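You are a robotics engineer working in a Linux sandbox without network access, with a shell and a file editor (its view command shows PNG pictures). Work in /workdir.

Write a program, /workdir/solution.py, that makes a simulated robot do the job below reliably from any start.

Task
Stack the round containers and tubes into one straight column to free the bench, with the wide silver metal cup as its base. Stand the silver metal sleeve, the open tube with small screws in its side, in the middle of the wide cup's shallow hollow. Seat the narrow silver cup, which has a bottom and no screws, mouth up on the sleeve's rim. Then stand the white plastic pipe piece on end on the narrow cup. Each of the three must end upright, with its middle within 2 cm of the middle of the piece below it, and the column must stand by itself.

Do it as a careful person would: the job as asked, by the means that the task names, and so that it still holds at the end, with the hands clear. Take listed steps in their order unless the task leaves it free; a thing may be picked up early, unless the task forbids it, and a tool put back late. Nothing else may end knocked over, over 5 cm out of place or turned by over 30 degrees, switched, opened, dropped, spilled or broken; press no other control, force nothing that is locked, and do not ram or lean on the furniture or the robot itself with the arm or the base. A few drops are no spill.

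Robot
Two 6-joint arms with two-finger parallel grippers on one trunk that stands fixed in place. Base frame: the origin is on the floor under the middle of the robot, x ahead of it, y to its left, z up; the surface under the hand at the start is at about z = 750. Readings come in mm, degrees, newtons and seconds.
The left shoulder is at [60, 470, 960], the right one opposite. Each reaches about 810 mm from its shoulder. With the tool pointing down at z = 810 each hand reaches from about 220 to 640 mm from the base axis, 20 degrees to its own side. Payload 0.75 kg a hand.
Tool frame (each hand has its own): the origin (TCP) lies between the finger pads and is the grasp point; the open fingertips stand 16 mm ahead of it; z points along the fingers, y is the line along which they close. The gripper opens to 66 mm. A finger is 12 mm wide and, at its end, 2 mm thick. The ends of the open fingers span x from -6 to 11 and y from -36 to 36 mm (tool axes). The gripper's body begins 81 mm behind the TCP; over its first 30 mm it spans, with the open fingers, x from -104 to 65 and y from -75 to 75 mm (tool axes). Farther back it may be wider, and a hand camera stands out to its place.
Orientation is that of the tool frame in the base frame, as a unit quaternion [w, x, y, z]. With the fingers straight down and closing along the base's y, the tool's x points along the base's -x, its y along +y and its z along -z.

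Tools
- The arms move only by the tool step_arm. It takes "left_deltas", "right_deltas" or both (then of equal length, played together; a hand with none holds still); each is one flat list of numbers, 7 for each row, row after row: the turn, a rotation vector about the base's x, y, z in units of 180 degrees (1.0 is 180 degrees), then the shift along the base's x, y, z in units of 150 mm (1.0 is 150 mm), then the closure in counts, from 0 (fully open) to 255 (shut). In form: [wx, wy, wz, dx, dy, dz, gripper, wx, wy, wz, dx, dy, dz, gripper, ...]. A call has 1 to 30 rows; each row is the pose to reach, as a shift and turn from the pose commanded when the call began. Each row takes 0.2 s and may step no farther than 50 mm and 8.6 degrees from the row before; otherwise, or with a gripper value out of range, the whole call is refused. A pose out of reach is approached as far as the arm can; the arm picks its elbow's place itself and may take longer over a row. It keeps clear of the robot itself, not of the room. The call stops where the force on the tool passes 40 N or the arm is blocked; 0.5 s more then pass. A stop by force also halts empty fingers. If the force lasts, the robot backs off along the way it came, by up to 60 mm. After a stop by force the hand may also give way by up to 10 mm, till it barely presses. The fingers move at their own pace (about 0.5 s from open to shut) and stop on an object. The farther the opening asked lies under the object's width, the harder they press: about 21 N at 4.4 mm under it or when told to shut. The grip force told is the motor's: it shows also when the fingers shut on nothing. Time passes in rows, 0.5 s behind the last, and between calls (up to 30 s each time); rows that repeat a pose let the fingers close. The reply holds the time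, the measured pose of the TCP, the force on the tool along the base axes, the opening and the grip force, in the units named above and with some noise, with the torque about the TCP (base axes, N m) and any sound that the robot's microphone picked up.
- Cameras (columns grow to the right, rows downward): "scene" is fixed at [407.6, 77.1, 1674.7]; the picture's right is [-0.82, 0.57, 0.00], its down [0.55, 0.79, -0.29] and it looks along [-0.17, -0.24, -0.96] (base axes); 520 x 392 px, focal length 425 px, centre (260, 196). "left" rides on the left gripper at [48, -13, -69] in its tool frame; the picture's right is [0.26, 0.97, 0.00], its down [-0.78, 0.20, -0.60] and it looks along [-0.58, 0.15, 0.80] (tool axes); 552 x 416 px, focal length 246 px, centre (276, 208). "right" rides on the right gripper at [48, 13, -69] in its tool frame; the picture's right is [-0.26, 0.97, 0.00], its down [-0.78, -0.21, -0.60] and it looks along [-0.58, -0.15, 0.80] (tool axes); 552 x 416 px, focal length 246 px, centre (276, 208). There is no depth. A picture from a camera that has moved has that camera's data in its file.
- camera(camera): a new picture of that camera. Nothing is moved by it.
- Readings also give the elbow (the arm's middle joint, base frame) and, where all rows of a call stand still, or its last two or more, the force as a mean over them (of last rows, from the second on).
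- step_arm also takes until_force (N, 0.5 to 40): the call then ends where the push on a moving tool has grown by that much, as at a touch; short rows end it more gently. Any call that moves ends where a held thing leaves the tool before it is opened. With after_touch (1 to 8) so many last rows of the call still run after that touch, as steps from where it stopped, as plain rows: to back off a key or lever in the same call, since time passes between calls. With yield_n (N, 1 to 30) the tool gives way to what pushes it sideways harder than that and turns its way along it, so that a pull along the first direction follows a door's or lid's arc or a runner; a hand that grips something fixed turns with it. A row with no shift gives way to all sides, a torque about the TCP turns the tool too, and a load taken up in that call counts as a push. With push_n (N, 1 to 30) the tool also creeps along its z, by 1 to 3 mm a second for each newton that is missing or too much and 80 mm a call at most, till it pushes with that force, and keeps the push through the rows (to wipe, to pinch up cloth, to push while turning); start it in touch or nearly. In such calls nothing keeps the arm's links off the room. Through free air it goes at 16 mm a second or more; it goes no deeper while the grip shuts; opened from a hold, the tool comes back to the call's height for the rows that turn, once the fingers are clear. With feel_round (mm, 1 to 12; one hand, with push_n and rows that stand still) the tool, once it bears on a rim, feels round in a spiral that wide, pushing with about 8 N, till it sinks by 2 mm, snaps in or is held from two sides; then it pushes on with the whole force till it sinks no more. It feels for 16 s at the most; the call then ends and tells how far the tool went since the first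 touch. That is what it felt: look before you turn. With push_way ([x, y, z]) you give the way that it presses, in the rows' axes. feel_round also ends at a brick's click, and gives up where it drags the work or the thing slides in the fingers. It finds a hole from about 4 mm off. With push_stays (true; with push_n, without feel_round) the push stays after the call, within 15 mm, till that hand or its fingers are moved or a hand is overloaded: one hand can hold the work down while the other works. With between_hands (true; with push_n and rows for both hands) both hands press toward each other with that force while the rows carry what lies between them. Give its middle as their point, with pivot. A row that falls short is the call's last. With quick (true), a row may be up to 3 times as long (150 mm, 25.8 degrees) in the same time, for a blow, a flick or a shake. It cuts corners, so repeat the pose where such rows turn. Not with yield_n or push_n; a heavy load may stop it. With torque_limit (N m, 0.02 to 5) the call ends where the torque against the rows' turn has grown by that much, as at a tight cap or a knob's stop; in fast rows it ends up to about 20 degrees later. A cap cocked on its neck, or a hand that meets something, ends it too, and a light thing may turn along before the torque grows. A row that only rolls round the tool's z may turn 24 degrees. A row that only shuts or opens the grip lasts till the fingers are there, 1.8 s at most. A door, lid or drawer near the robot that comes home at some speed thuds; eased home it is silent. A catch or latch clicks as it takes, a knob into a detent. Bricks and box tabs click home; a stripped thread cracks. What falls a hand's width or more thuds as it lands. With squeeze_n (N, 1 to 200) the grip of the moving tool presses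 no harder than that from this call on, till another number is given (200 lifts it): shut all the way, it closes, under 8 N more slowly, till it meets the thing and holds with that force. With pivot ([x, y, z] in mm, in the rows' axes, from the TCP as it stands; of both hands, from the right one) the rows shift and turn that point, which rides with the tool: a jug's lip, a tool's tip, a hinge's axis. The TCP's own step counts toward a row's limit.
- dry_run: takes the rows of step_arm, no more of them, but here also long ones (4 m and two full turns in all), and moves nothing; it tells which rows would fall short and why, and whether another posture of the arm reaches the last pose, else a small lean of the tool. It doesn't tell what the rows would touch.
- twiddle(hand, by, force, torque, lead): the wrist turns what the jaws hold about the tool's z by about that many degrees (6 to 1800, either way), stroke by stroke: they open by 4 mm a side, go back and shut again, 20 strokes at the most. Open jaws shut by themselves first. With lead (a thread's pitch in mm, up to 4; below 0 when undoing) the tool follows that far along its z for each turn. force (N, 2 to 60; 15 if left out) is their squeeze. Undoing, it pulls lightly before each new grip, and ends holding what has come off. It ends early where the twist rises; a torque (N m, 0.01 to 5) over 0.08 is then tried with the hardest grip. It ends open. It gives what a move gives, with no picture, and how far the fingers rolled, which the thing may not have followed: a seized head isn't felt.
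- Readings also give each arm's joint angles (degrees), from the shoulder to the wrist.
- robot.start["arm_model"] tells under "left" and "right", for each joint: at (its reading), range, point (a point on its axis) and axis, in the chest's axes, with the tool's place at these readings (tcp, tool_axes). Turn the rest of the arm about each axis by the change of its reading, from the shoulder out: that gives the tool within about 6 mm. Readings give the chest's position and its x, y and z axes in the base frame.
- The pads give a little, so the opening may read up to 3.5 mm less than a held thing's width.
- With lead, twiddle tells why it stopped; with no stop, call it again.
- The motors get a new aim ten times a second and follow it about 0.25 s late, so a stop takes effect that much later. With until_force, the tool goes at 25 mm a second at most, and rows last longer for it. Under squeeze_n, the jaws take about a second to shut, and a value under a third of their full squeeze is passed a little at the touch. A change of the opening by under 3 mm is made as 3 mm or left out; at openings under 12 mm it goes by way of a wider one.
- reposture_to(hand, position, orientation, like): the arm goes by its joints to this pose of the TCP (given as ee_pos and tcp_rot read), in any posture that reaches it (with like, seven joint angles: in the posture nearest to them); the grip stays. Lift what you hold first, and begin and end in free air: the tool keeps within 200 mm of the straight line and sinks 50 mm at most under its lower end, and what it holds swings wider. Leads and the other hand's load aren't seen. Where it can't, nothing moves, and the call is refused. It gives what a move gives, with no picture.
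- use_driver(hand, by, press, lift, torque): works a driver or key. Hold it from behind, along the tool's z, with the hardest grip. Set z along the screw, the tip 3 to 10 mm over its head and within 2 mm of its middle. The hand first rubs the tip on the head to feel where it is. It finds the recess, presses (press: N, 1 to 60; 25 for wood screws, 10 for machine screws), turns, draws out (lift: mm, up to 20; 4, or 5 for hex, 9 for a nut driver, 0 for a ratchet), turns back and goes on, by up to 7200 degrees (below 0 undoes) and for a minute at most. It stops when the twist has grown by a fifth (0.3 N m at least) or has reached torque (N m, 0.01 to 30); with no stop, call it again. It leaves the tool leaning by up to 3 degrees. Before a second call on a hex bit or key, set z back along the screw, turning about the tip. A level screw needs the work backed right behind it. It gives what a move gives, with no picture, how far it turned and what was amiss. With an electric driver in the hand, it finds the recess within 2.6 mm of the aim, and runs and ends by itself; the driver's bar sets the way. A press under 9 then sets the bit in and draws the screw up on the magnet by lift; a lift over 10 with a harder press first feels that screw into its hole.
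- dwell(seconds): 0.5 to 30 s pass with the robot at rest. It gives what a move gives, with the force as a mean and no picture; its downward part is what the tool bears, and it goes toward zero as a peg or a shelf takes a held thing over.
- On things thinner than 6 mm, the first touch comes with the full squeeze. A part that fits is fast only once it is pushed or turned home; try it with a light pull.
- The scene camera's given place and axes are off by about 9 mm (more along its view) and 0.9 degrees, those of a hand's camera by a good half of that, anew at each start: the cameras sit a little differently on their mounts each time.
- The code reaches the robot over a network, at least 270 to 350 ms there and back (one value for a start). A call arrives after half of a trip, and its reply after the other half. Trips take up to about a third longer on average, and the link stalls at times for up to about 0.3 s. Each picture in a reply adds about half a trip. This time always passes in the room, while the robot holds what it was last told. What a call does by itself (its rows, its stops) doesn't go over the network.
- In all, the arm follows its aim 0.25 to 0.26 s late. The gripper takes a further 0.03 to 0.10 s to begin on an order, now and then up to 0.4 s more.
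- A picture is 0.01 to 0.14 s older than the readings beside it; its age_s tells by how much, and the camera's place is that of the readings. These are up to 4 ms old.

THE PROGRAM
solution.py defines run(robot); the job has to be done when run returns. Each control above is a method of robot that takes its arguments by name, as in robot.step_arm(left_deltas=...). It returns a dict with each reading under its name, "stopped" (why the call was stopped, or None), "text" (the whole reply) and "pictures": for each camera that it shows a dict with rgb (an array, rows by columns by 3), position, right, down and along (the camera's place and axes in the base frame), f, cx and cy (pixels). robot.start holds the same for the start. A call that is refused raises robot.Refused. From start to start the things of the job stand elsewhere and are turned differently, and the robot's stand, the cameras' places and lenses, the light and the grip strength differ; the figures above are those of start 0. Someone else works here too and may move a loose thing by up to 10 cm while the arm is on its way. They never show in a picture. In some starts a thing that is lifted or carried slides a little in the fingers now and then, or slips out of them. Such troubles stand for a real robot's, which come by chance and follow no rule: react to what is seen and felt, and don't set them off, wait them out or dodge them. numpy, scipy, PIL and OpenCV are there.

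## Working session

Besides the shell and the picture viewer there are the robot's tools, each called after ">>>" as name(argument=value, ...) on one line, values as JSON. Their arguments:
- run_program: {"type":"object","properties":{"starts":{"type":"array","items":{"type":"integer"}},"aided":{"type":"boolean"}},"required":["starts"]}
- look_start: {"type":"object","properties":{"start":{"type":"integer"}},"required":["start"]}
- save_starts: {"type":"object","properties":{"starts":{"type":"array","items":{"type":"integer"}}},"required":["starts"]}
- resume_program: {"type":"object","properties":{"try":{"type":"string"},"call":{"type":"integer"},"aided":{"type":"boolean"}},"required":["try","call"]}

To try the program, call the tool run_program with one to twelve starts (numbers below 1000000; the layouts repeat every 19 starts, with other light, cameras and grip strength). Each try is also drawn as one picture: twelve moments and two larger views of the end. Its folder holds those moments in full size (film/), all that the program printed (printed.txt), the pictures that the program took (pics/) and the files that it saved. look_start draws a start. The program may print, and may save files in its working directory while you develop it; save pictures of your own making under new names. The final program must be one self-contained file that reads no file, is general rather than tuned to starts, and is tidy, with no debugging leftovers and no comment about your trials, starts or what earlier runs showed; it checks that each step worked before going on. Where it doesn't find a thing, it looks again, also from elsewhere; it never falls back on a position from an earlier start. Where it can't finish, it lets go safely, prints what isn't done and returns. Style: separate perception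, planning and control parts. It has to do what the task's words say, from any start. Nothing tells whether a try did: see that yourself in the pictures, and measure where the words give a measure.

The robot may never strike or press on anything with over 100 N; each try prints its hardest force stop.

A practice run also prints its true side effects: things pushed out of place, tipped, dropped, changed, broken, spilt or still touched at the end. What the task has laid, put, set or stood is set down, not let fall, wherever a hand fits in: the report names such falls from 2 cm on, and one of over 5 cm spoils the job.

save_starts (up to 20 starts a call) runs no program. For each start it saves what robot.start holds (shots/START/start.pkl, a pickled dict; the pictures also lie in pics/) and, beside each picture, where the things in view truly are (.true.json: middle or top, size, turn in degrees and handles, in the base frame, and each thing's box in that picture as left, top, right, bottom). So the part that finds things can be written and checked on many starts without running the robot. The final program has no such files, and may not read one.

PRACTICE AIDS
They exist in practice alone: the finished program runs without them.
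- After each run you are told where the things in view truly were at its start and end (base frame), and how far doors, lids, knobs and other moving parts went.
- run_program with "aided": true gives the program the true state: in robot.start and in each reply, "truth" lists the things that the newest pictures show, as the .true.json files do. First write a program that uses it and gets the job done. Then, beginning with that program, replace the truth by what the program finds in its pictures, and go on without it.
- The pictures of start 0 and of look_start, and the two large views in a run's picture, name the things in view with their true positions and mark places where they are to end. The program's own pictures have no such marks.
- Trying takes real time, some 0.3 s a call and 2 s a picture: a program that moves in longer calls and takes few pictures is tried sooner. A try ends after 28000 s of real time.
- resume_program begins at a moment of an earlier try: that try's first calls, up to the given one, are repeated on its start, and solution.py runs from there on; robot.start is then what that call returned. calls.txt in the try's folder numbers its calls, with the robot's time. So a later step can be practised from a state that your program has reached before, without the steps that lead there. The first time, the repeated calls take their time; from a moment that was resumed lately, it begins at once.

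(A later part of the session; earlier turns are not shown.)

>>> run_program(starts=[1000,1001,1002,1003,1004,1005,1006,1007,1008,1009,1010,1011])

```text
start 1000: the program ran to its end; ended at 206 s after 113 calls; force stops 0; side effects: none; picture: runs/030_start1000/film.png
truly, at the start (base frame, mm): metal sleeve middle [348.0, -179.0, 781.0], turned -148.0 degrees; wide metal cup middle [336.0, -17.0, 783.0], turned -21.0 degrees; narrow metal cup middle [473.0, 26.0, 776.0], turned 113.0 degrees; pipe offcut middle [358.0, 108.0, 787.0], turned 143.0 degrees; front set screw middle [329.0, -149.0, 790.0], turned to 0.0 degrees (shut 0.0, open 360.0); trimmed brush middle [586.0, -134.0, 869.0], turned 21.0 degrees; trimmed brush middle [585.0, -135.0, 835.0], turned -16.0 degrees; rough brush middle [596.0, -319.0, 911.0], turned 60.0 degrees; rough brush middle [594.0, -320.0, 865.0], turned 10.0 degrees; trimmed brush middle [586.0, -137.0, 801.0], turned -53.0 degrees; trimmed brush middle [585.0, -138.0, 767.0], turned -90.0 degrees; rough brush middle [592.0, -321.0, 819.0], turned -40.0 degrees; rough brush middle [589.0, -322.0, 773.0], turned -90.0 degrees
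truly, at the end (base frame, mm): metal sleeve middle [338.0, -16.0, 817.0], turned 175.0 degrees; wide metal cup middle [336.0, -17.0, 783.0], turned -21.0 degrees; narrow metal cup middle [339.0, -18.0, 874.0], turned 108.0 degrees; pipe offcut middle [339.0, -18.0, 891.0], turned 154.0 degrees; rough brush middle [596.0, -319.0, 911.0], turned 60.0 degrees; cardboard sheet middle [520.0, 473.0, 752.0], turned -90.0 degrees; rough brush middle [594.0, -320.0, 865.0], turned 10.0 degrees; rough brush middle [592.0, -321.0, 819.0], turned -40.0 degrees
truly, parts that move: front set screw turns from 0 (shut) to 360 (open) degrees: 0 at the start, 0 to 0 on the way, 0 at the end; rear set screw turns from 0 (shut) to 360 (open) degrees: 0 at the start, 0 to 0 on the way, 0 at the end
The sleeve stands 2 mm from the middle of the wide cup.
The narrow cup stands 2 mm from the middle of the sleeve.
The pipe piece stands 1 mm from the middle of the narrow cup.

start 1001: the program ran to its end; ended at 259 s after 147 calls; force stops 0; side effects: none; picture: runs/030_start1001/film.png
truly, at the start (base frame, mm): metal sleeve middle [289.0, -230.0, 781.0], turned 145.0 degrees; wide metal cup middle [382.0, -120.0, 783.0], turned -169.0 degrees; narrow metal cup middle [312.0, 108.0, 776.0], turned -137.0 degrees; pipe offcut middle [351.0, 6.0, 787.0], turned 13.0 degrees; rough brush middle [596.0, -419.0, 911.0], turned 60.0 degrees; rough brush middle [594.0, -420.0, 865.0], turned 10.0 degrees; trimmed brush middle [586.0, -234.0, 869.0], turned 21.0 degrees; rough brush middle [592.0, -421.0, 819.0], turned -40.0 degrees; trimmed brush middle [585.0, -235.0, 835.0], turned -16.0 degrees; trimmed brush middle [586.0, -237.0, 801.0], turned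 -53.0 degrees; rough brush middle [589.0, -422.0, 773.0], turned -90.0 degrees; trimmed brush middle [585.0, -238.0, 767.0], turned -90.0 degrees; fibre wad middle [581.0, -622.0, 755.0]; packing strip middle [699.0, -171.0, 758.0], turned -90.0 degrees; small spanner middle [649.0, 218.0, 752.0], turned -89.0 degrees; cardboard sheet middle [520.0, 373.0, 752.0], turned -90.0 degrees
truly, at the end (base frame, mm): metal sleeve middle [381.0, -119.0, 817.0], turned 146.0 degrees; wide metal cup middle [382.0, -120.0, 783.0], turned -169.0 degrees; narrow metal cup middle [379.0, -119.0, 874.0], turned -173.0 degrees; pipe offcut middle [380.0, -118.0, 891.0], turned 38.0 degrees; rear set screw middle [361.0, -148.0, 826.0], turned to 0.0 degrees (shut 0.0, open 360.0); rough brush middle [596.0, -419.0, 911.0], turned 60.0 degrees; rough brush middle [594.0, -420.0, 865.0], turned 10.0 degrees; cardboard sheet middle [520.0, 373.0, 752.0], turned -90.0 degrees; rough brush middle [592.0, -421.0, 819.0], turned -40.0 degrees; trimmed brush middle [586.0, -234.0, 869.0], turned 21.0 degrees; trimmed brush middle [585.0, -235.0, 835.0], turned -16.0 degrees; rough brush middle [589.0, -422.0, 773.0], turned -90.0 degrees; trimmed brush middle [586.0, -237.0, 801.0], turned -53.0 degrees
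truly, parts that move: rear set screw turns from 0 (shut) to 360 (open) degrees: 0 at the start, 0 to 0 on the way, 0 at the end; front set screw turns from 0 (shut) to 360 (open) degrees: 0 at the start, 0 to 0 on the way, 0 at the end
Looking again: the right arm was stopped (stopped in row 6 (right hand): the held thing left the tool; the commanded pose is now the measured one).
The sleeve stands 1 mm from the middle of the wide cup.
The narrow cup stands 1 mm from the middle of the sleeve.
The pipe piece stands 1 mm from the middle of the narrow cup.

start 1002: the program ran to its end; ended at 220 s after 117 calls; force stops 0; side effects: none; picture: runs/030_start1002/film.png
truly, at the start (base frame, mm): metal sleeve middle [502.0, -215.0, 781.0], turned 14.0 degrees; wide metal cup middle [340.0, -55.0, 783.0], turned 98.0 degrees; narrow metal cup middle [419.0, 174.0, 776.0], turned -160.0 degrees; pipe offcut middle [433.0, 86.0, 787.0], turned -175.0 degrees; trimmed brush middle [636.0, -184.0, 869.0], turned 21.0 degrees; trimmed brush middle [635.0, -185.0, 835.0], turned -16.0 degrees; trimmed brush middle [636.0, -187.0, 801.0], turned -53.0 degrees; rough brush middle [646.0, -369.0, 911.0], turned 60.0 degrees; trimmed brush middle [635.0, -188.0, 767.0], turned -90.0 degrees; rough brush middle [644.0, -370.0, 865.0], turned 10.0 degrees
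truly, at the end (base frame, mm): metal sleeve middle [339.0, -56.0, 817.0], turned -20.0 degrees; wide metal cup middle [340.0, -55.0, 783.0], turned 98.0 degrees; narrow metal cup middle [340.0, -56.0, 874.0], turned 176.0 degrees; pipe offcut middle [340.0, -56.0, 891.0], turned 169.0 degrees; front set screw middle [327.0, -89.0, 826.0], turned to 0.0 degrees (shut 0.0, open 360.0); rough brush middle [646.0, -369.0, 911.0], turned 60.0 degrees; cardboard sheet middle [570.0, 423.0, 752.0], turned -90.0 degrees; rough brush middle [644.0, -370.0, 865.0], turned 10.0 degrees
truly, parts that move: rear set screw turns from 0 (shut) to 360 (open) degrees: 0 at the start, 0 to 0 on the way, 0 at the end; front set screw turns from 0 (shut) to 360 (open) degrees: 0 at the start, 0 to 0 on the way, 0 at the end
The sleeve stands 1 mm from the middle of the wide cup.
The narrow cup stands 1 mm from the middle of the sleeve.
The pipe piece stands 1 mm from the middle of the narrow cup.

start 1003: the program ran to its end; ended at 223 s after 124 calls; force stops 0; side effects: none; picture: runs/030_start1003/film.png
truly, at the start (base frame, mm): metal sleeve middle [290.0, -211.0, 781.0], turned 167.0 degrees; wide metal cup middle [447.0, -95.0, 783.0], turned -23.0 degrees; narrow metal cup middle [473.0, 75.0, 776.0], turned -61.0 degrees; pipe offcut middle [324.0, 55.0, 787.0], turned 128.0 degrees; front set screw middle [298.0, -177.0, 790.0], turned to 0.0 degrees (shut 0.0, open 360.0); trimmed brush middle [586.0, -184.0, 869.0], turned 21.0 degrees; trimmed brush middle [585.0, -185.0, 835.0], turned -16.0 degrees; trimmed brush middle [586.0, -187.0, 801.0], turned -53.0 degrees; rough brush middle [596.0, -369.0, 911.0], turned 60.0 degrees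; trimmed brush middle [585.0, -188.0, 767.0], turned -90.0 degrees; rough brush middle [594.0, -370.0, 865.0], turned 10.0 degrees; rough brush middle [592.0, -371.0, 819.0], turned -40.0 degrees; rough brush middle [589.0, -372.0, 773.0], turned -90.0 degrees
truly, at the end (base frame, mm): metal sleeve middle [448.0, -96.0, 817.0], turned 162.0 degrees; wide metal cup middle [447.0, -95.0, 783.0], turned -23.0 degrees; narrow metal cup middle [449.0, -100.0, 874.0], turned -34.0 degrees; pipe offcut middle [450.0, -100.0, 891.0], turned 109.0 degrees; rough brush middle [596.0, -369.0, 911.0], turned 60.0 degrees; rough brush middle [594.0, -370.0, 865.0], turned 10.0 degrees; cardboard sheet middle [520.0, 423.0, 752.0], turned -90.0 degrees; rough brush middle [592.0, -371.0, 819.0], turned -40.0 degrees; trimmed brush middle [586.0, -184.0, 869.0], turned 21.0 degrees; rough brush middle [589.0, -372.0, 773.0], turned -90.0 degrees
truly, parts that move: front set screw turns from 0 (shut) to 360 (open) degrees: 0 at the start, 0 to 0 on the way, 0 at the end; rear set screw turns from 0 (shut) to 360 (open) degrees: 0 at the start, 0 to 0 on the way, 0 at the end; clamp screw turns from 0 (shut) to 180 (open) degrees: 180 at the start, 180 to 180 on the way, 180 at the end
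The sleeve stands 2 mm from the middle of the wide cup.
The narrow cup stands 2 mm from the middle of the sleeve.
The pipe piece stands 2 mm from the middle of the narrow cup.

start 1004: the program ran to its end; ended at 337 s after 192 calls; force stops 0; side effects: none; picture: runs/030_start1004/film.png
truly, at the start (base frame, mm): metal sleeve middle [384.0, -198.0, 781.0], turned -6.0 degrees; wide metal cup middle [456.0, -99.0, 783.0], turned 169.0 degrees; narrow metal cup middle [394.0, 191.0, 776.0], turned -54.0 degrees; pipe offcut middle [294.0, 212.0, 787.0], turned 28.0 degrees; rear set screw middle [388.0, -163.0, 790.0], turned to 0.0 degrees (shut 0.0, open 360.0); front set screw middle [380.0, -233.0, 790.0], turned to 0.0 degrees (shut 0.0, open 360.0); trimmed brush middle [586.0, -134.0, 869.0], turned 21.0 degrees; trimmed brush middle [585.0, -135.0, 835.0], turned -16.0 degrees; rough brush middle [596.0, -319.0, 911.0], turned 60.0 degrees; trimmed brush middle [586.0, -137.0, 801.0], turned -53.0 degrees; rough brush middle [594.0, -320.0, 865.0], turned 10.0 degrees; trimmed brush middle [585.0, -138.0, 767.0], turned -90.0 degrees; rough brush middle [592.0, -321.0, 819.0], turned -40.0 degrees; rough brush middle [589.0, -322.0, 773.0], turned -90.0 degrees; small spanner middle [649.0, 318.0, 752.0], turned -89.0 degrees; cardboard sheet middle [520.0, 473.0, 752.0], turned -90.0 degrees
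truly, at the end (base frame, mm): metal sleeve middle [455.0, -99.0, 817.0], turned -32.0 degrees; wide metal cup middle [456.0, -99.0, 783.0], turned 169.0 degrees; narrow metal cup middle [455.0, -99.0, 874.0], turned -96.0 degrees; pipe offcut middle [455.0, -99.0, 891.0], turned -7.0 degrees; rough brush middle [596.0, -319.0, 911.0], turned 60.0 degrees; front set screw middle [436.0, -129.0, 826.0], turned to 0.0 degrees (shut 0.0, open 360.0); rough brush middle [594.0, -320.0, 865.0], turned 10.0 degrees; cardboard sheet middle [520.0, 473.0, 752.0], turned -90.0 degrees; rough brush middle [592.0, -321.0, 819.0], turned -40.0 degrees
truly, parts that move: rear set screw turns from 0 (shut) to 360 (open) degrees: 0 at the start, 0 to 0 on the way, 0 at the end; front set screw turns from 0 (shut) to 360 (open) degrees: 0 at the start, 0 to 0 on the way, 0 at the end; clamp screw turns from 0 (shut) to 180 (open) degrees: 180 at the start, 180 to 180 on the way, 180 at the end
The sleeve stands 1 mm from the middle of the wide cup.
The narrow cup stands 1 mm from the middle of the sleeve.
The pipe piece stands 0 mm from the middle of the narrow cup.

start 1005: the program ran to its end; ended at 232 s after 120 calls; force stops 0; side effects: none; picture: runs/030_start1005/film.png
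truly, at the start (base frame, mm): metal sleeve middle [334.0, -92.0, 781.0], turned -128.0 degrees; wide metal cup middle [447.0, -27.0, 783.0], turned 172.0 degrees; narrow metal cup middle [472.0, 83.0, 776.0], turned -37.0 degrees; pipe offcut middle [375.0, 156.0, 787.0], turned -45.0 degrees; rear set screw middle [362.0, -114.0, 790.0], turned to 0.0 degrees (shut 0.0, open 360.0); front set screw middle [306.0, -70.0, 790.0], turned to 0.0 degrees (shut 0.0, open 360.0); trimmed brush middle [586.0, -184.0, 869.0], turned 21.0 degrees; trimmed brush middle [585.0, -185.0, 835.0], turned -16.0 degrees; trimmed brush middle [586.0, -187.0, 801.0], turned -53.0 degrees; trimmed brush middle [585.0, -188.0, 767.0], turned -90.0 degrees; rough brush middle [596.0, -369.0, 911.0], turned 60.0 degrees; rough brush middle [594.0, -370.0, 865.0], turned 10.0 degrees; rough brush middle [592.0, -371.0, 819.0], turned -40.0 degrees; rough brush middle [589.0, -372.0, 773.0], turned -90.0 degrees
truly, at the end (base frame, mm): metal sleeve middle [448.0, -27.0, 817.0], turned -92.0 degrees; wide metal cup middle [447.0, -27.0, 783.0], turned 172.0 degrees; narrow metal cup middle [447.0, -28.0, 874.0], turned -22.0 degrees; pipe offcut middle [447.0, -28.0, 891.0], turned -83.0 degrees; rough brush middle [596.0, -369.0, 911.0], turned 60.0 degrees; rough brush middle [594.0, -370.0, 865.0], turned 10.0 degrees; cardboard sheet middle [520.0, 423.0, 752.0], turned -90.0 degrees; rough brush middle [592.0, -371.0, 819.0], turned -40.0 degrees; trimmed brush middle [586.0, -184.0, 869.0], turned 21.0 degrees; rough brush middle [589.0, -372.0, 773.0], turned -90.0 degrees
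truly, parts that move: rear set screw turns from 0 (shut) to 360 (open) degrees: 0 at the start, 0 to 0 on the way, 0 at the end; front set screw turns from 0 (shut) to 360 (open) degrees: 0 at the start, 0 to 0 on the way, 0 at the end
Looking again: the narrow cup is not where it was.
The sleeve stands 0 mm from the middle of the wide cup.
The narrow cup stands 1 mm from the middle of the sleeve.
The pipe piece stands 3 mm from the middle of the narrow cup.

start 1006: the program ran to its end; ended at 234 s after 129 calls; force stops 0; side effects: none; picture: runs/030_start1006/film.png
truly, at the start (base frame, mm): metal sleeve middle [301.0, -143.0, 781.0], turned -41.0 degrees; wide metal cup middle [300.0, -28.0, 783.0], turned -57.0 degrees; narrow metal cup middle [303.0, 207.0, 776.0], turned -65.0 degrees; pipe offcut middle [346.0, 116.0, 787.0], turned -34.0 degrees; rear set screw middle [324.0, -116.0, 790.0], turned to 0.0 degrees (shut 0.0, open 360.0); front set screw middle [278.0, -170.0, 790.0], turned to 0.0 degrees (shut 0.0, open 360.0); trimmed brush middle [536.0, -134.0, 869.0], turned 21.0 degrees; trimmed brush middle [535.0, -135.0, 835.0], turned -16.0 degrees; trimmed brush middle [536.0, -137.0, 801.0], turned -53.0 degrees; rough brush middle [546.0, -319.0, 911.0], turned 60.0 degrees; trimmed brush middle [535.0, -138.0, 767.0], turned -90.0 degrees; rough brush middle [544.0, -320.0, 865.0], turned 10.0 degrees; rough brush middle [542.0, -321.0, 819.0], turned -40.0 degrees; clamp screw middle [672.0, -287.0, 1052.0], turned to 180.0 degrees (shut 0.0, open 180.0)
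truly, at the end (base frame, mm): metal sleeve middle [301.0, -26.0, 817.0], turned 0.0 degrees; wide metal cup middle [300.0, -28.0, 783.0], turned -57.0 degrees; narrow metal cup middle [302.0, -27.0, 874.0], turned -102.0 degrees; pipe offcut middle [302.0, -27.0, 891.0], turned -55.0 degrees; rough brush middle [546.0, -319.0, 911.0], turned 60.0 degrees; rough brush middle [544.0, -320.0, 865.0], turned 10.0 degrees; cardboard sheet middle [470.0, 473.0, 752.0], turned -90.0 degrees; rough brush middle [542.0, -321.0, 819.0], turned -40.0 degrees; rough brush middle [539.0, -322.0, 773.0], turned -90.0 degrees; fibre wad middle [493.0, -563.0, 754.0]; fibre wad middle [531.0, -522.0, 755.0]; trimmed brush middle [536.0, -134.0, 869.0], turned 21.0 degrees; clamp screw middle [672.0, -287.0, 1052.0], turned to 180.0 degrees (shut 0.0, open 180.0); fibre wad middle [483.0, -612.0, 754.0]
truly, parts that move: rear set screw turns from 0 (shut) to 360 (open) degrees: 0 at the start, 0 to 0 on the way, 0 at the end; front set screw turns from 0 (shut) to 360 (open) degrees: 0 at the start, 0 to 0 on the way, 0 at the end; clamp screw turns from 0 (shut) to 180 (open) degrees: 180 at the start, 180 to 180 on the way, 180 at the end
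Looking again: the sleeve is not where it was.
The sleeve stands 2 mm from the middle of the wide cup.
The narrow cup stands 1 mm from the middle of the sleeve.
The pipe piece stands 0 mm from the middle of the narrow cup.

start 1007: the program ran to its end; ended at 219 s after 120 calls; force stops 0; side effects: none; picture: runs/030_start1007/film.png
truly, at the start (base frame, mm): metal sleeve middle [354.0, -311.0, 781.0], turned -118.0 degrees; wide metal cup middle [314.0, -79.0, 783.0], turned -104.0 degrees; narrow metal cup middle [372.0, 149.0, 776.0], turned -161.0 degrees; pipe offcut middle [434.0, -2.0, 787.0], turned -21.0 degrees; trimmed brush middle [586.0, -184.0, 869.0], turned 21.0 degrees; trimmed brush middle [585.0, -185.0, 835.0], turned -16.0 degrees; rough brush middle [596.0, -369.0, 911.0], turned 60.0 degrees; trimmed brush middle [586.0, -187.0, 801.0], turned -53.0 degrees; rough brush middle [594.0, -370.0, 865.0], turned 10.0 degrees; trimmed brush middle [585.0, -188.0, 767.0], turned -90.0 degrees; rough brush middle [592.0, -371.0, 819.0], turned -40.0 degrees
truly, at the end (base frame, mm): metal sleeve middle [315.0, -78.0, 817.0], turned -75.0 degrees; wide metal cup middle [314.0, -79.0, 783.0], turned -104.0 degrees; narrow metal cup middle [313.0, -78.0, 874.0], turned 158.0 degrees; pipe offcut middle [313.0, -78.0, 891.0], turned -24.0 degrees; rough brush middle [596.0, -369.0, 911.0], turned 60.0 degrees; front set screw middle [281.0, -87.0, 826.0], turned to 0.0 degrees (shut 0.0, open 360.0); rough brush middle [594.0, -370.0, 865.0], turned 10.0 degrees; cardboard sheet middle [520.0, 423.0, 752.0], turned -90.0 degrees; rough brush middle [592.0, -371.0, 819.0], turned -40.0 degrees; trimmed brush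 middle [586.0, -184.0, 869.0], turned 21.0 degrees; rough brush middle [589.0, -372.0, 773.0], turned -90.0 degrees
truly, parts that move: front set screw turns from 0 (shut) to 360 (open) degrees: 0 at the start, 0 to 0 on the way, 0 at the end; rear set screw turns from 0 (shut) to 360 (open) degrees: 0 at the start, 0 to 0 on the way, 0 at the end
Looking again: the sleeve is not where it was.
The sleeve stands 1 mm from the middle of the wide cup.
The narrow cup stands 1 mm from the middle of the sleeve.
The pipe piece stands 1 mm from the middle of the narrow cup.

start 1008: the program ran to its end; ended at 335 s after 182 calls; force stops 0; side effects: none; picture: runs/030_start1008/film.png
truly, at the start (base frame, mm): metal sleeve middle [392.0, -281.0, 781.0], turned -166.0 degrees; wide metal cup middle [401.0, -62.0, 783.0], turned 145.0 degrees; narrow metal cup middle [464.0, 145.0, 776.0], turned -173.0 degrees; pipe offcut middle [329.0, 115.0, 787.0], turned 43.0 degrees; trimmed brush middle [586.0, -134.0, 869.0], turned 21.0 degrees; rough brush middle [596.0, -319.0, 911.0], turned 60.0 degrees; trimmed brush middle [585.0, -135.0, 835.0], turned -16.0 degrees; rough brush middle [594.0, -320.0, 865.0], turned 10.0 degrees; trimmed brush middle [586.0, -137.0, 801.0], turned -53.0 degrees; rough brush middle [592.0, -321.0, 819.0], turned -40.0 degrees; trimmed brush middle [585.0, -138.0, 767.0], turned -90.0 degrees; rough brush middle [589.0, -322.0, 773.0], turned -90.0 degrees
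truly, at the end (base frame, mm): metal sleeve middle [400.0, -61.0, 817.0], turned -87.0 degrees; wide metal cup middle [401.0, -62.0, 783.0], turned 145.0 degrees; narrow metal cup middle [398.0, -60.0, 874.0], turned 176.0 degrees; pipe offcut middle [399.0, -60.0, 891.0], turned -3.0 degrees; rough brush middle [596.0, -319.0, 911.0], turned 60.0 degrees; rough brush middle [594.0, -320.0, 865.0], turned 10.0 degrees; rough brush middle [592.0, -321.0, 819.0], turned -40.0 degrees; cardboard sheet middle [520.0, 473.0, 752.0], turned -90.0 degrees; front set screw middle [365.0, -62.0, 826.0], turned to 0.0 degrees (shut 0.0, open 360.0); rough brush middle [589.0, -322.0, 773.0], turned -90.0 degrees; fibre wad middle [543.0, -563.0, 754.0]
truly, parts that move: front set screw turns from 0 (shut) to 360 (open) degrees: 0 at the start, 0 to 0 on the way, 0 at the end; rear set screw turns from 0 (shut) to 360 (open) degrees: 0 at the start, 0 to 0 on the way, 0 at the end; clamp screw turns from 0 (shut) to 180 (open) degrees: 180 at the start, 180 to 180 on the way, 180 at the end
Looking again: the right arm was stopped (stopped in row 10 (right hand): the held thing left the tool; the commanded pose is now the measured one).
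Looking again: the left arm was stopped (stopped in row 12 (left hand): the held thing left the tool; the commanded pose is now the measured one).
The sleeve stands 2 mm from the middle of the wide cup.
The narrow cup stands 2 mm from the middle of the sleeve.
The pipe piece stands 2 mm from the middle of the narrow cup.

start 1009: the program ran to its end; ended at 255 s after 142 calls; force stops 0; side effects: none; picture: runs/030_start1009/film.png
truly, at the start (base frame, mm): metal sleeve middle [331.0, -159.0, 781.0], turned -176.0 degrees; wide metal cup middle [471.0, 69.0, 783.0], turned 176.0 degrees; narrow metal cup middle [414.0, 185.0, 776.0], turned -89.0 degrees; pipe offcut middle [321.0, 46.0, 787.0], turned 24.0 degrees; front set screw middle [328.0, -124.0, 790.0], turned to 0.0 degrees (shut 0.0, open 360.0); trimmed brush middle [586.0, -134.0, 869.0], turned 21.0 degrees; trimmed brush middle [585.0, -135.0, 835.0], turned -16.0 degrees; trimmed brush middle [586.0, -137.0, 801.0], turned -53.0 degrees; trimmed brush middle [585.0, -138.0, 767.0], turned -90.0 degrees; rough brush middle [596.0, -319.0, 911.0], turned 60.0 degrees; rough brush middle [594.0, -320.0, 865.0], turned 10.0 degrees; rough brush middle [592.0, -321.0, 819.0], turned -40.0 degrees; rough brush middle [589.0, -322.0, 773.0], turned -90.0 degrees; packing strip middle [699.0, -71.0, 758.0], turned -90.0 degrees
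truly, at the end (base frame, mm): metal sleeve middle [471.0, 69.0, 817.0], turned 158.0 degrees; wide metal cup middle [471.0, 69.0, 783.0], turned 176.0 degrees; narrow metal cup middle [470.0, 70.0, 874.0], turned -85.0 degrees; pipe offcut middle [470.0, 70.0, 891.0], turned 29.0 degrees; rough brush middle [596.0, -319.0, 911.0], turned 60.0 degrees; cardboard sheet middle [520.0, 473.0, 752.0], turned -90.0 degrees; rough brush middle [594.0, -320.0, 865.0], turned 10.0 degrees; rough brush middle [592.0, -321.0, 819.0], turned -40.0 degrees; front set screw middle [484.0, 102.0, 826.0], turned to 0.0 degrees (shut 0.0, open 360.0)
truly, parts that move: front set screw turns from 0 (shut) to 360 (open) degrees: 0 at the start, 0 to 0 on the way, 0 at the end; rear set screw turns from 0 (shut) to 360 (open) degrees: 0 at the start, 0 to 0 on the way, 0 at the end; clamp screw turns from 0 (shut) to 180 (open) degrees: 180 at the start, 180 to 180 on the way, 180 at the end
Looking again: the narrow cup is not where it was.
The sleeve stands 0 mm from the middle of the wide cup.
The narrow cup stands 1 mm from the middle of the sleeve.
The pipe piece stands 0 mm from the middle of the narrow cup.

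start 1010: the program ran to its end; ended at 224 s after 117 calls; force stops 0; side effects: none; picture: runs/030_start1010/film.png
truly, at the start (base frame, mm): metal sleeve middle [306.0, -192.0, 781.0], turned 38.0 degrees; wide metal cup middle [422.0, -20.0, 783.0], turned -119.0 degrees; narrow metal cup middle [394.0, 213.0, 776.0], turned 177.0 degrees; pipe offcut middle [385.0, 116.0, 787.0], turned -57.0 degrees; rear set screw middle [284.0, -164.0, 790.0], turned to 0.0 degrees (shut 0.0, open 360.0); cardboard sheet middle [520.0, 473.0, 752.0], turned -90.0 degrees; small spanner middle [650.0, 318.0, 752.0], turned -89.0 degrees; trimmed brush middle [586.0, -134.0, 869.0], turned 21.0 degrees; trimmed brush middle [585.0, -135.0, 835.0], turned -16.0 degrees; trimmed brush middle [586.0, -137.0, 801.0], turned -53.0 degrees; foam box lid middle [764.0, 137.0, 851.0], turned -92.0 degrees; rough brush middle [596.0, -319.0, 911.0], turned 60.0 degrees; trimmed brush middle [585.0, -138.0, 767.0], turned -90.0 degrees; tare key middle [638.0, 571.0, 807.0], slid to -0.0 (shut 0.0, open 2.0); bench scale middle [701.0, 491.0, 781.0], turned -94.0 degrees; rough brush middle [594.0, -320.0, 865.0], turned 10.0 degrees
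truly, at the end (base frame, mm): metal sleeve middle [423.0, -21.0, 817.0], turned 59.0 degrees; wide metal cup middle [422.0, -20.0, 783.0], turned -119.0 degrees; narrow metal cup middle [424.0, -21.0, 874.0], turned -158.0 degrees; pipe offcut middle [424.0, -21.0, 891.0], turned -83.0 degrees; rough brush middle [596.0, -319.0, 911.0], turned 60.0 degrees; rough brush middle [594.0, -320.0, 865.0], turned 10.0 degrees; cardboard sheet middle [520.0, 473.0, 752.0], turned -90.0 degrees; rough brush middle [592.0, -321.0, 819.0], turned -40.0 degrees; rough brush middle [589.0, -322.0, 773.0], turned -90.0 degrees
truly, parts that move: rear set screw turns from 0 (shut) to 360 (open) degrees: 0 at the start, 0 to 0 on the way, 0 at the end; tare key slides from 0 (shut) to 2 (open) mm: -0 at the start, -0 to -0 on the way, -0 at the end; clamp screw turns from 0 (shut) to 180 (open) degrees: 180 at the start, 180 to 180 on the way, 180 at the end; front set screw turns from 0 (shut) to 360 (open) degrees: 0 at the start, 0 to 0 on the way, 0 at the end
Looking again: the sleeve is not where it was.
The sleeve stands 1 mm from the middle of the wide cup.
The narrow cup stands 2 mm from the middle of the sleeve.
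The pipe piece stands 1 mm from the middle of the narrow cup.

start 1011: the program ran to its end; ended at 212 s after 121 calls; force stops 0; side effects: none; picture: runs/030_start1011/film.png
truly, at the start (base frame, mm): metal sleeve middle [360.0, -265.0, 781.0], turned 113.0 degrees; wide metal cup middle [289.0, -33.0, 783.0], turned -48.0 degrees; narrow metal cup middle [375.0, 169.0, 776.0], turned -85.0 degrees; pipe offcut middle [413.0, 46.0, 787.0], turned -136.0 degrees; trimmed brush middle [586.0, -134.0, 869.0], turned 21.0 degrees; trimmed brush middle [585.0, -135.0, 835.0], turned -16.0 degrees; rough brush middle [596.0, -319.0, 911.0], turned 60.0 degrees; trimmed brush middle [586.0, -137.0, 801.0], turned -53.0 degrees; rough brush middle [594.0, -320.0, 865.0], turned 10.0 degrees; trimmed brush middle [585.0, -138.0, 767.0], turned -90.0 degrees
truly, at the end (base frame, mm): metal sleeve middle [290.0, -34.0, 817.0], turned 131.0 degrees; wide metal cup middle [289.0, -33.0, 783.0], turned -48.0 degrees; narrow metal cup middle [289.0, -33.0, 874.0], turned -109.0 degrees; pipe offcut middle [289.0, -33.0, 891.0], turned -151.0 degrees; rough brush middle [596.0, -319.0, 911.0], turned 60.0 degrees; rough brush middle [594.0, -320.0, 865.0], turned 10.0 degrees; cardboard sheet middle [520.0, 473.0, 752.0], turned -90.0 degrees; rear set screw middle [264.0, -57.0, 826.0], turned to 0.0 degrees (shut 0.0, open 360.0); rough brush middle [592.0, -321.0, 819.0], turned -40.0 degrees
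truly, parts that move: front set screw turns from 0 (shut) to 360 (open) degrees: 0 at the start, 0 to 0 on the way, 0 at the end; rear set screw turns from 0 (shut) to 360 (open) degrees: 0 at the start, 0 to 0 on the way, 0 at the end
The sleeve stands 1 mm from the middle of the wide cup.
The narrow cup stands 1 mm from the middle of the sleeve.
The pipe piece stands 1 mm from the middle of the narrow cup.
```

```bash
cd /workdir && md5sum solution.py dev/final_1.py && ls runs | tail -30 && ls runs/030_start1008
```

```text
471dd5b580e79d56c325d6fab351866b  solution.py
471dd5b580e79d56c325d6fab351866b  dev/final_1.py
028_start36
028_start37
028_start38
028_start39
028_start40
028_start41
029_start42
029_start43
029_start44
029_start45
029_start46
029_start47
029_start48
029_start49
029_start50
029_start51
029_start52
029_start53
030_start1000
030_start1001
030_start1002
030_start1003
030_start1004
030_start1005
030_start1006
030_start1007
030_start1008
030_start1009
030_start1010
030_start1011
calls.txt
film
film.png
pics
printed.txt
solution.py
```

View /workdir/runs/030_start1008/film.png

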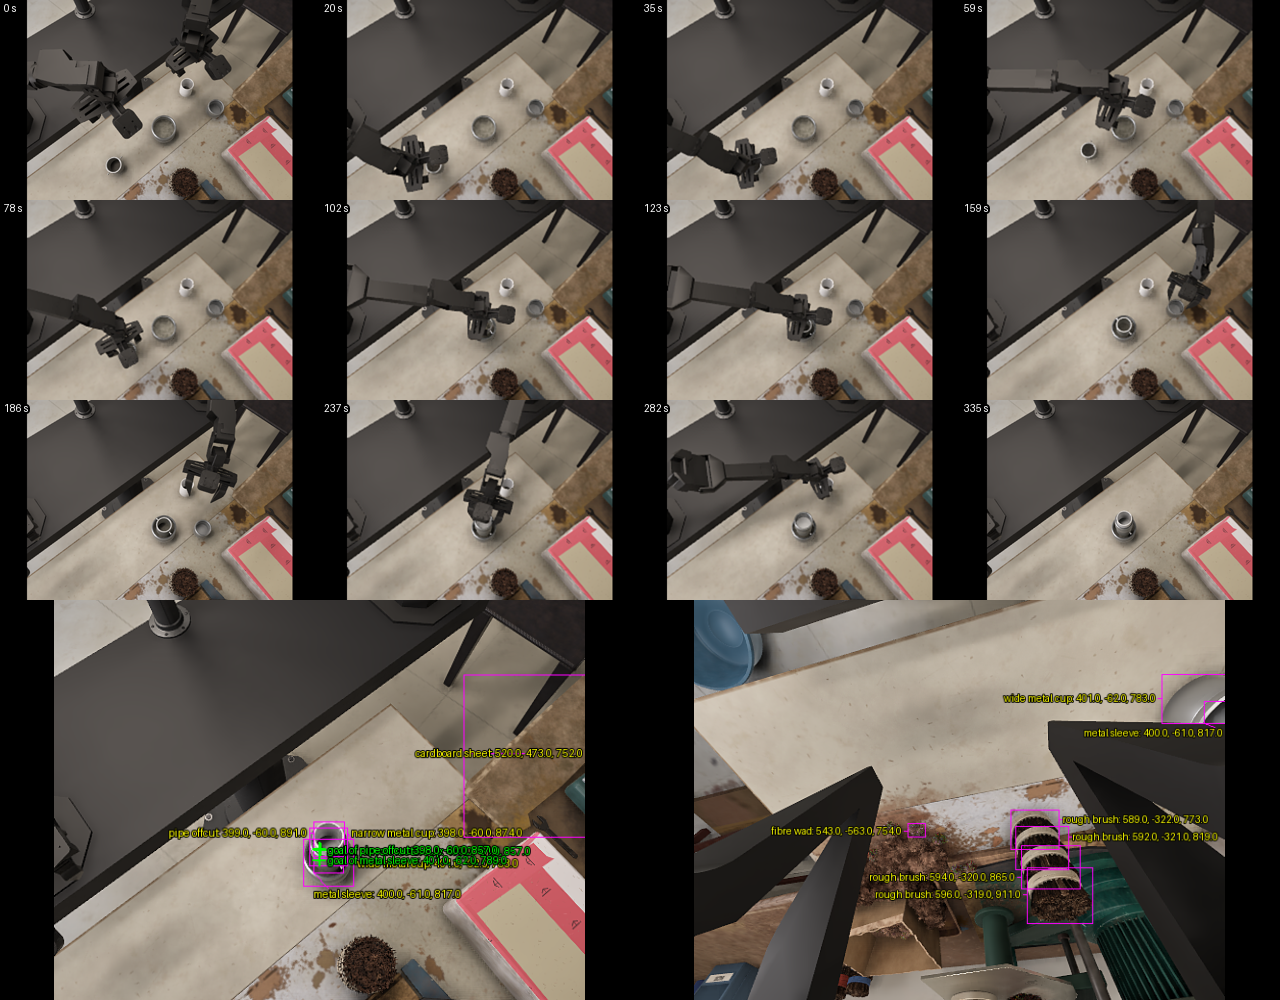

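```bash
cd /workdir && for s in 1001 1005 1008; do echo == $s; cat runs/030_start$s/printed.txt; done
```

```text
== 1001
Looking again: the right arm was stopped (stopped in row 6 (right hand): the held thing left the tool; the commanded pose is now the measured one).
The sleeve stands 1 mm from the middle of the wide cup.
The narrow cup stands 1 mm from the middle of the sleeve.
The pipe piece stands 1 mm from the middle of the narrow cup.
== 1005
Looking again: the narrow cup is not where it was.
The sleeve stands 0 mm from the middle of the wide cup.
The narrow cup stands 1 mm from the middle of the sleeve.
The pipe piece stands 3 mm from the middle of the narrow cup.
== 1008
Looking again: the right arm was stopped (stopped in row 10 (right hand): the held thing left the tool; the commanded pose is now the measured one).
Looking again: the left arm was stopped (stopped in row 12 (left hand): the held thing left the tool; the commanded pose is now the measured one).
The sleeve stands 2 mm from the middle of the wide cup.
The narrow cup stands 2 mm from the middle of the sleeve.
The pipe piece stands 2 mm from the middle of the narrow cup.
```

>>> run_program(starts=[1012,1013,1014,1015,1016,1017,1018])

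```text
start 1012: the program ran to its end; ended at 222 s after 121 calls; force stops 0; side effects: none; picture: runs/031_start1012/film.png
truly, at the start (base frame, mm): metal sleeve middle [425.0, -223.0, 781.0], turned -88.0 degrees; wide metal cup middle [327.0, -122.0, 783.0], turned -85.0 degrees; narrow metal cup middle [432.0, 34.0, 776.0], turned -87.0 degrees; pipe offcut middle [447.0, -56.0, 787.0], turned 56.0 degrees; trimmed brush middle [586.0, -234.0, 869.0], turned 21.0 degrees; rough brush middle [596.0, -419.0, 911.0], turned 60.0 degrees; trimmed brush middle [585.0, -235.0, 835.0], turned -16.0 degrees; rear set screw middle [460.0, -222.0, 790.0], turned to 0.0 degrees (shut 0.0, open 360.0); rough brush middle [594.0, -420.0, 865.0], turned 10.0 degrees; trimmed brush middle [586.0, -237.0, 801.0], turned -53.0 degrees; rough brush middle [592.0, -421.0, 819.0], turned -40.0 degrees; trimmed brush middle [585.0, -238.0, 767.0], turned -90.0 degrees; rough brush middle [589.0, -422.0, 773.0], turned -90.0 degrees; packing strip middle [699.0, -171.0, 758.0], turned -90.0 degrees; fibre wad middle [581.0, -622.0, 755.0]; small spanner middle [649.0, 218.0, 752.0], turned -89.0 degrees
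truly, at the end (base frame, mm): metal sleeve middle [326.0, -121.0, 817.0], turned -80.0 degrees; wide metal cup middle [327.0, -122.0, 783.0], turned -85.0 degrees; narrow metal cup middle [327.0, -121.0, 874.0], turned -133.0 degrees; pipe offcut middle [327.0, -121.0, 891.0], turned 62.0 degrees; front set screw middle [291.0, -127.0, 826.0], turned to 0.0 degrees (shut 0.0, open 360.0); rough brush middle [596.0, -419.0, 911.0], turned 60.0 degrees; rough brush middle [594.0, -420.0, 865.0], turned 10.0 degrees; cardboard sheet middle [520.0, 373.0, 752.0], turned -90.0 degrees; rough brush middle [592.0, -421.0, 819.0], turned -40.0 degrees; trimmed brush middle [586.0, -234.0, 869.0], turned 21.0 degrees; trimmed brush middle [585.0, -235.0, 835.0], turned -16.0 degrees; rough brush middle [589.0, -422.0, 773.0], turned -90.0 degrees
truly, parts that move: rear set screw turns from 0 (shut) to 360 (open) degrees: 0 at the start, 0 to 0 on the way, 0 at the end; front set screw turns from 0 (shut) to 360 (open) degrees: 0 at the start, 0 to 0 on the way, 0 at the end
The sleeve stands 2 mm from the middle of the wide cup.
The narrow cup stands 3 mm from the middle of the sleeve.
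The pipe piece stands 1 mm from the middle of the narrow cup.

start 1013: the program ran to its end; ended at 243 s after 125 calls; force stops 0; side effects: none; picture: runs/031_start1013/film.png
truly, at the start (base frame, mm): metal sleeve middle [449.0, -161.0, 781.0], turned 140.0 degrees; wide metal cup middle [480.0, -50.0, 783.0], turned -90.0 degrees; narrow metal cup middle [484.0, 66.0, 776.0], turned 109.0 degrees; pipe offcut middle [396.0, 78.0, 787.0], turned -30.0 degrees; trimmed brush middle [636.0, -184.0, 869.0], turned 21.0 degrees; trimmed brush middle [635.0, -185.0, 835.0], turned -16.0 degrees; trimmed brush middle [636.0, -187.0, 801.0], turned -53.0 degrees; trimmed brush middle [635.0, -188.0, 767.0], turned -90.0 degrees; rough brush middle [646.0, -369.0, 911.0], turned 60.0 degrees; rough brush middle [644.0, -370.0, 865.0], turned 10.0 degrees; rough brush middle [642.0, -371.0, 819.0], turned -40.0 degrees
truly, at the end (base frame, mm): metal sleeve middle [480.0, -53.0, 817.0], turned 151.0 degrees; wide metal cup middle [480.0, -50.0, 783.0], turned -90.0 degrees; narrow metal cup middle [479.0, -54.0, 874.0], turned 161.0 degrees; pipe offcut middle [479.0, -54.0, 891.0], turned -63.0 degrees; rough brush middle [646.0, -369.0, 911.0], turned 60.0 degrees; rough brush middle [644.0, -370.0, 865.0], turned 10.0 degrees
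truly, parts that move: front set screw turns from 0 (shut) to 360 (open) degrees: 0 at the start, 0 to 0 on the way, 0 at the end; rear set screw turns from 0 (shut) to 360 (open) degrees: 0 at the start, 0 to 0 on the way, 0 at the end; clamp screw turns from 0 (shut) to 180 (open) degrees: 180 at the start, 180 to 180 on the way, 180 at the end
The sleeve stands 3 mm from the middle of the wide cup.
The narrow cup stands 3 mm from the middle of the sleeve.
The pipe piece stands 1 mm from the middle of the narrow cup.

start 1014: the program ran to its end; ended at 235 s after 125 calls; force stops 0; side effects: none; picture: runs/031_start1014/film.png
truly, at the start (base frame, mm): metal sleeve middle [369.0, -231.0, 781.0], turned 166.0 degrees; wide metal cup middle [336.0, -51.0, 783.0], turned 100.0 degrees; narrow metal cup middle [437.0, 130.0, 776.0], turned 22.0 degrees; pipe offcut middle [311.0, 160.0, 787.0], turned -27.0 degrees; front set screw middle [377.0, -197.0, 790.0], turned to 0.0 degrees (shut 0.0, open 360.0); rear set screw middle [361.0, -265.0, 790.0], turned to 0.0 degrees (shut 0.0, open 360.0); rough brush middle [596.0, -319.0, 911.0], turned 60.0 degrees; trimmed brush middle [586.0, -134.0, 869.0], turned 21.0 degrees; rough brush middle [594.0, -320.0, 865.0], turned 10.0 degrees; trimmed brush middle [585.0, -135.0, 835.0], turned -16.0 degrees; rough brush middle [592.0, -321.0, 819.0], turned -40.0 degrees; trimmed brush middle [586.0, -137.0, 801.0], turned -53.0 degrees; trimmed brush middle [585.0, -138.0, 767.0], turned -90.0 degrees; rough brush middle [589.0, -322.0, 773.0], turned -90.0 degrees; small spanner middle [649.0, 318.0, 752.0], turned -89.0 degrees; foam box lid middle [764.0, 137.0, 851.0], turned -92.0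 degrees
truly, at the end (base frame, mm): metal sleeve middle [337.0, -50.0, 817.0], turned 155.0 degrees; wide metal cup middle [336.0, -51.0, 783.0], turned 100.0 degrees; narrow metal cup middle [338.0, -49.0, 874.0], turned 33.0 degrees; pipe offcut middle [338.0, -49.0, 891.0], turned -78.0 degrees; rough brush middle [596.0, -319.0, 911.0], turned 60.0 degrees; rough brush middle [594.0, -320.0, 865.0], turned 10.0 degrees; cardboard sheet middle [520.0, 473.0, 752.0], turned -90.0 degrees; rough brush middle [592.0, -321.0, 819.0], turned -40.0 degrees
truly, parts that move: front set screw turns from 0 (shut) to 360 (open) degrees: 0 at the start, 0 to 0 on the way, 0 at the end; rear set screw turns from 0 (shut) to 360 (open) degrees: 0 at the start, 0 to 0 on the way, 0 at the end
Looking again: the sleeve is not where it was.
The sleeve stands 1 mm from the middle of the wide cup.
The narrow cup stands 2 mm from the middle of the sleeve.
The pipe piece stands 1 mm from the middle of the narrow cup.

start 1015: the program ran to its end; ended at 202 s after 113 calls; force stops 0; side effects: none; picture: runs/031_start1015/film.png
truly, at the start (base frame, mm): metal sleeve middle [381.0, -64.0, 781.0], turned -132.0 degrees; wide metal cup middle [249.0, -40.0, 783.0], turned -129.0 degrees; narrow metal cup middle [399.0, 146.0, 776.0], turned 24.0 degrees; pipe offcut middle [413.0, 46.0, 787.0], turned 44.0 degrees; trimmed brush middle [536.0, -134.0, 869.0], turned 21.0 degrees; front set screw middle [355.0, -41.0, 790.0], turned to 0.0 degrees (shut 0.0, open 360.0); trimmed brush middle [535.0, -135.0, 835.0], turned -16.0 degrees; rough brush middle [546.0, -319.0, 911.0], turned 60.0 degrees; trimmed brush middle [536.0, -137.0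, 801.0], turned -53.0 degrees; rough brush middle [544.0, -320.0, 865.0], turned 10.0 degrees; trimmed brush middle [535.0, -138.0, 767.0], turned -90.0 degrees; rough brush middle [542.0, -321.0, 819.0], turned -40.0 degrees; small spanner middle [600.0, 318.0, 752.0], turned -89.0 degrees; rough brush middle [539.0, -322.0, 773.0], turned -90.0 degrees; cardboard sheet middle [470.0, 473.0, 752.0], turned -90.0 degrees; foam box lid middle [714.0, 137.0, 851.0], turned -92.0 degrees
truly, at the end (base frame, mm): metal sleeve middle [249.0, -39.0, 817.0], turned -87.0 degrees; wide metal cup middle [249.0, -40.0, 783.0], turned -129.0 degrees; narrow metal cup middle [249.0, -39.0, 874.0], turned -3.0 degrees; pipe offcut middle [250.0, -39.0, 891.0], turned 18.0 degrees; rough brush middle [546.0, -319.0, 911.0], turned 60.0 degrees; rough brush middle [544.0, -320.0, 865.0], turned 10.0 degrees; cardboard sheet middle [470.0, 473.0, 752.0], turned -90.0 degrees; rough brush middle [542.0, -321.0, 819.0], turned -40.0 degrees; rough brush middle [539.0, -322.0, 773.0], turned -90.0 degrees; fibre wad middle [493.0, -563.0, 754.0]; clamp screw middle [672.0, -287.0, 1052.0], turned to 180.0 degrees (shut 0.0, open 180.0); fibre wad middle [531.0, -522.0, 755.0]; front set screw middle [214.0, -41.0, 826.0], turned to 0.0 degrees (shut 0.0, open 360.0); trimmed brush middle [536.0, -134.0, 869.0], turned 21.0 degrees; fibre wad middle [483.0, -612.0, 754.0]
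truly, parts that move: front set screw turns from 0 (shut) to 360 (open) degrees: 0 at the start, 0 to 0 on the way, 0 at the end; rear set screw turns from 0 (shut) to 360 (open) degrees: 0 at the start, 0 to 0 on the way, 0 at the end; clamp screw turns from 0 (shut) to 180 (open) degrees: 180 at the start, 180 to 180 on the way, 180 at the end
The sleeve stands 1 mm from the middle of the wide cup.
The narrow cup stands 0 mm from the middle of the sleeve.
The pipe piece stands 1 mm from the middle of the narrow cup.

start 1016: the program ran to its end; ended at 277 s after 135 calls; force stops 0; side effects: none; picture: runs/031_start1016/film.png
truly, at the start (base frame, mm): metal sleeve middle [431.0, -188.0, 781.0], turned 18.0 degrees; wide metal cup middle [497.0, -16.0, 783.0], turned 76.0 degrees; narrow metal cup middle [334.0, 160.0, 776.0], turned -108.0 degrees; pipe offcut middle [393.0, -48.0, 787.0], turned -1.0 degrees; rear set screw middle [420.0, -154.0, 790.0], turned to 0.0 degrees (shut 0.0, open 360.0); trimmed brush middle [636.0, -184.0, 869.0], turned 21.0 degrees; trimmed brush middle [635.0, -185.0, 835.0], turned -16.0 degrees
truly, at the end (base frame, mm): metal sleeve middle [499.0, -15.0, 817.0], turned -19.0 degrees; wide metal cup middle [497.0, -16.0, 783.0], turned 76.0 degrees; narrow metal cup middle [499.0, -16.0, 874.0], turned -150.0 degrees; pipe offcut middle [500.0, -16.0, 891.0], turned 0.0 degrees; rough brush middle [646.0, -369.0, 911.0], turned 60.0 degrees; rough brush middle [644.0, -370.0, 865.0], turned 10.0 degrees
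truly, parts that move: rear set screw turns from 0 (shut) to 360 (open) degrees: 0 at the start, 0 to 0 on the way, 0 at the end; front set screw turns from 0 (shut) to 360 (open) degrees: 0 at the start, 0 to 0 on the way, 0 at the end; clamp screw turns from 0 (shut) to 180 (open) degrees: 180 at the start, 180 to 180 on the way, 180 at the end
The sleeve stands 2 mm from the middle of the wide cup.
The narrow cup stands 1 mm from the middle of the sleeve.
The pipe piece stands 2 mm from the middle of the narrow cup.

start 1017: the program ran to its end; ended at 276 s after 140 calls; force stops 0; side effects: none; picture: runs/031_start1017/film.png
truly, at the start (base frame, mm): metal sleeve middle [347.0, -286.0, 781.0], turned 119.0 degrees; wide metal cup middle [454.0, 35.0, 783.0], turned 165.0 degrees; narrow metal cup middle [300.0, 138.0, 776.0], turned 82.0 degrees; pipe offcut middle [341.0, -39.0, 787.0], turned -70.0 degrees; trimmed brush middle [586.0, -184.0, 869.0], turned 21.0 degrees; rough brush middle [596.0, -369.0, 911.0], turned 60.0 degrees; front set screw middle [378.0, -269.0, 790.0], turned to 0.0 degrees (shut 0.0, open 360.0); trimmed brush middle [585.0, -185.0, 835.0], turned -16.0 degrees; rough brush middle [594.0, -370.0, 865.0], turned 10.0 degrees; trimmed brush middle [586.0, -187.0, 801.0], turned -53.0 degrees; rough brush middle [592.0, -371.0, 819.0], turned -40.0 degrees; trimmed brush middle [585.0, -188.0, 767.0], turned -90.0 degrees; rough brush middle [589.0, -372.0, 773.0], turned -90.0 degrees; packing strip middle [699.0, -121.0, 758.0], turned -90.0 degrees; fibre wad middle [581.0, -572.0, 755.0]; small spanner middle [649.0, 268.0, 752.0], turned -89.0 degrees
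truly, at the end (base frame, mm): metal sleeve middle [454.0, 36.0, 817.0], turned 168.0 degrees; wide metal cup middle [454.0, 35.0, 783.0], turned 165.0 degrees; narrow metal cup middle [454.0, 35.0, 874.0], turned 52.0 degrees; pipe offcut middle [454.0, 35.0, 891.0], turned -67.0 degrees; rough brush middle [596.0, -369.0, 911.0], turned 60.0 degrees; rough brush middle [594.0, -370.0, 865.0], turned 10.0 degrees; cardboard sheet middle [520.0, 423.0, 752.0], turned -90.0 degrees; rough brush middle [592.0, -371.0, 819.0], turned -40.0 degrees; trimmed brush middle [586.0, -184.0, 869.0], turned 21.0 degrees
truly, parts that move: front set screw turns from 0 (shut) to 360 (open) degrees: 0 at the start, 0 to 0 on the way, 0 at the end; rear set screw turns from 0 (shut) to 360 (open) degrees: 0 at the start, 0 to 0 on the way, 0 at the end
Looking again: the right arm was stopped (stopped in row 5 (right hand): the held thing left the tool; the commanded pose is now the measured one).
The sleeve stands 1 mm from the middle of the wide cup.
The narrow cup stands 1 mm from the middle of the sleeve.
The pipe piece stands 1 mm from the middle of the narrow cup.

start 1018: the program ran to its end; ended at 203 s after 120 calls; force stops 0; side effects: none; picture: runs/031_start1018/film.png
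truly, at the start (base frame, mm): metal sleeve middle [482.0, -231.0, 781.0], turned -79.0 degrees; wide metal cup middle [490.0, -73.0, 783.0], turned -1.0 degrees; narrow metal cup middle [408.0, 69.0, 776.0], turned 38.0 degrees; pipe offcut middle [372.0, -114.0, 787.0], turned 63.0 degrees; front set screw middle [447.0, -238.0, 790.0], turned to 0.0 degrees (shut 0.0, open 360.0); trimmed brush middle [636.0, -234.0, 869.0], turned 21.0 degrees; rough brush middle [646.0, -419.0, 911.0], turned 60.0 degrees; trimmed brush middle [635.0, -235.0, 835.0], turned -16.0 degrees; rough brush middle [644.0, -420.0, 865.0], turned 10.0 degrees; trimmed brush middle [636.0, -237.0, 801.0], turned -53.0 degrees; rough brush middle [642.0, -421.0, 819.0], turned -40.0 degrees; trimmed brush middle [635.0, -238.0, 767.0], turned -90.0 degrees; rough brush middle [639.0, -422.0, 773.0], turned -90.0 degrees; small spanner middle [699.0, 218.0, 752.0], turned -89.0 degrees; cardboard sheet middle [570.0, 373.0, 752.0], turned -90.0 degrees
truly, at the end (base frame, mm): metal sleeve middle [489.0, -72.0, 817.0], turned -70.0 degrees; wide metal cup middle [490.0, -73.0, 783.0], turned 0.0 degrees; narrow metal cup middle [487.0, -71.0, 874.0], turned 18.0 degrees; pipe offcut middle [488.0, -71.0, 891.0], turned 87.0 degrees; rough brush middle [646.0, -419.0, 911.0], turned 60.0 degrees; rough brush middle [644.0, -420.0, 865.0], turned 10.0 degrees; cardboard sheet middle [570.0, 373.0, 752.0], turned -90.0 degrees
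truly, parts that move: front set screw turns from 0 (shut) to 360 (open) degrees: 0 at the start, 0 to 0 on the way, 0 at the end; rear set screw turns from 0 (shut) to 360 (open) degrees: 0 at the start, 0 to 0 on the way, 0 at the end
The sleeve stands 1 mm from the middle of the wide cup.
The narrow cup stands 1 mm from the middle of the sleeve.
The pipe piece stands 1 mm from the middle of the narrow cup.
```

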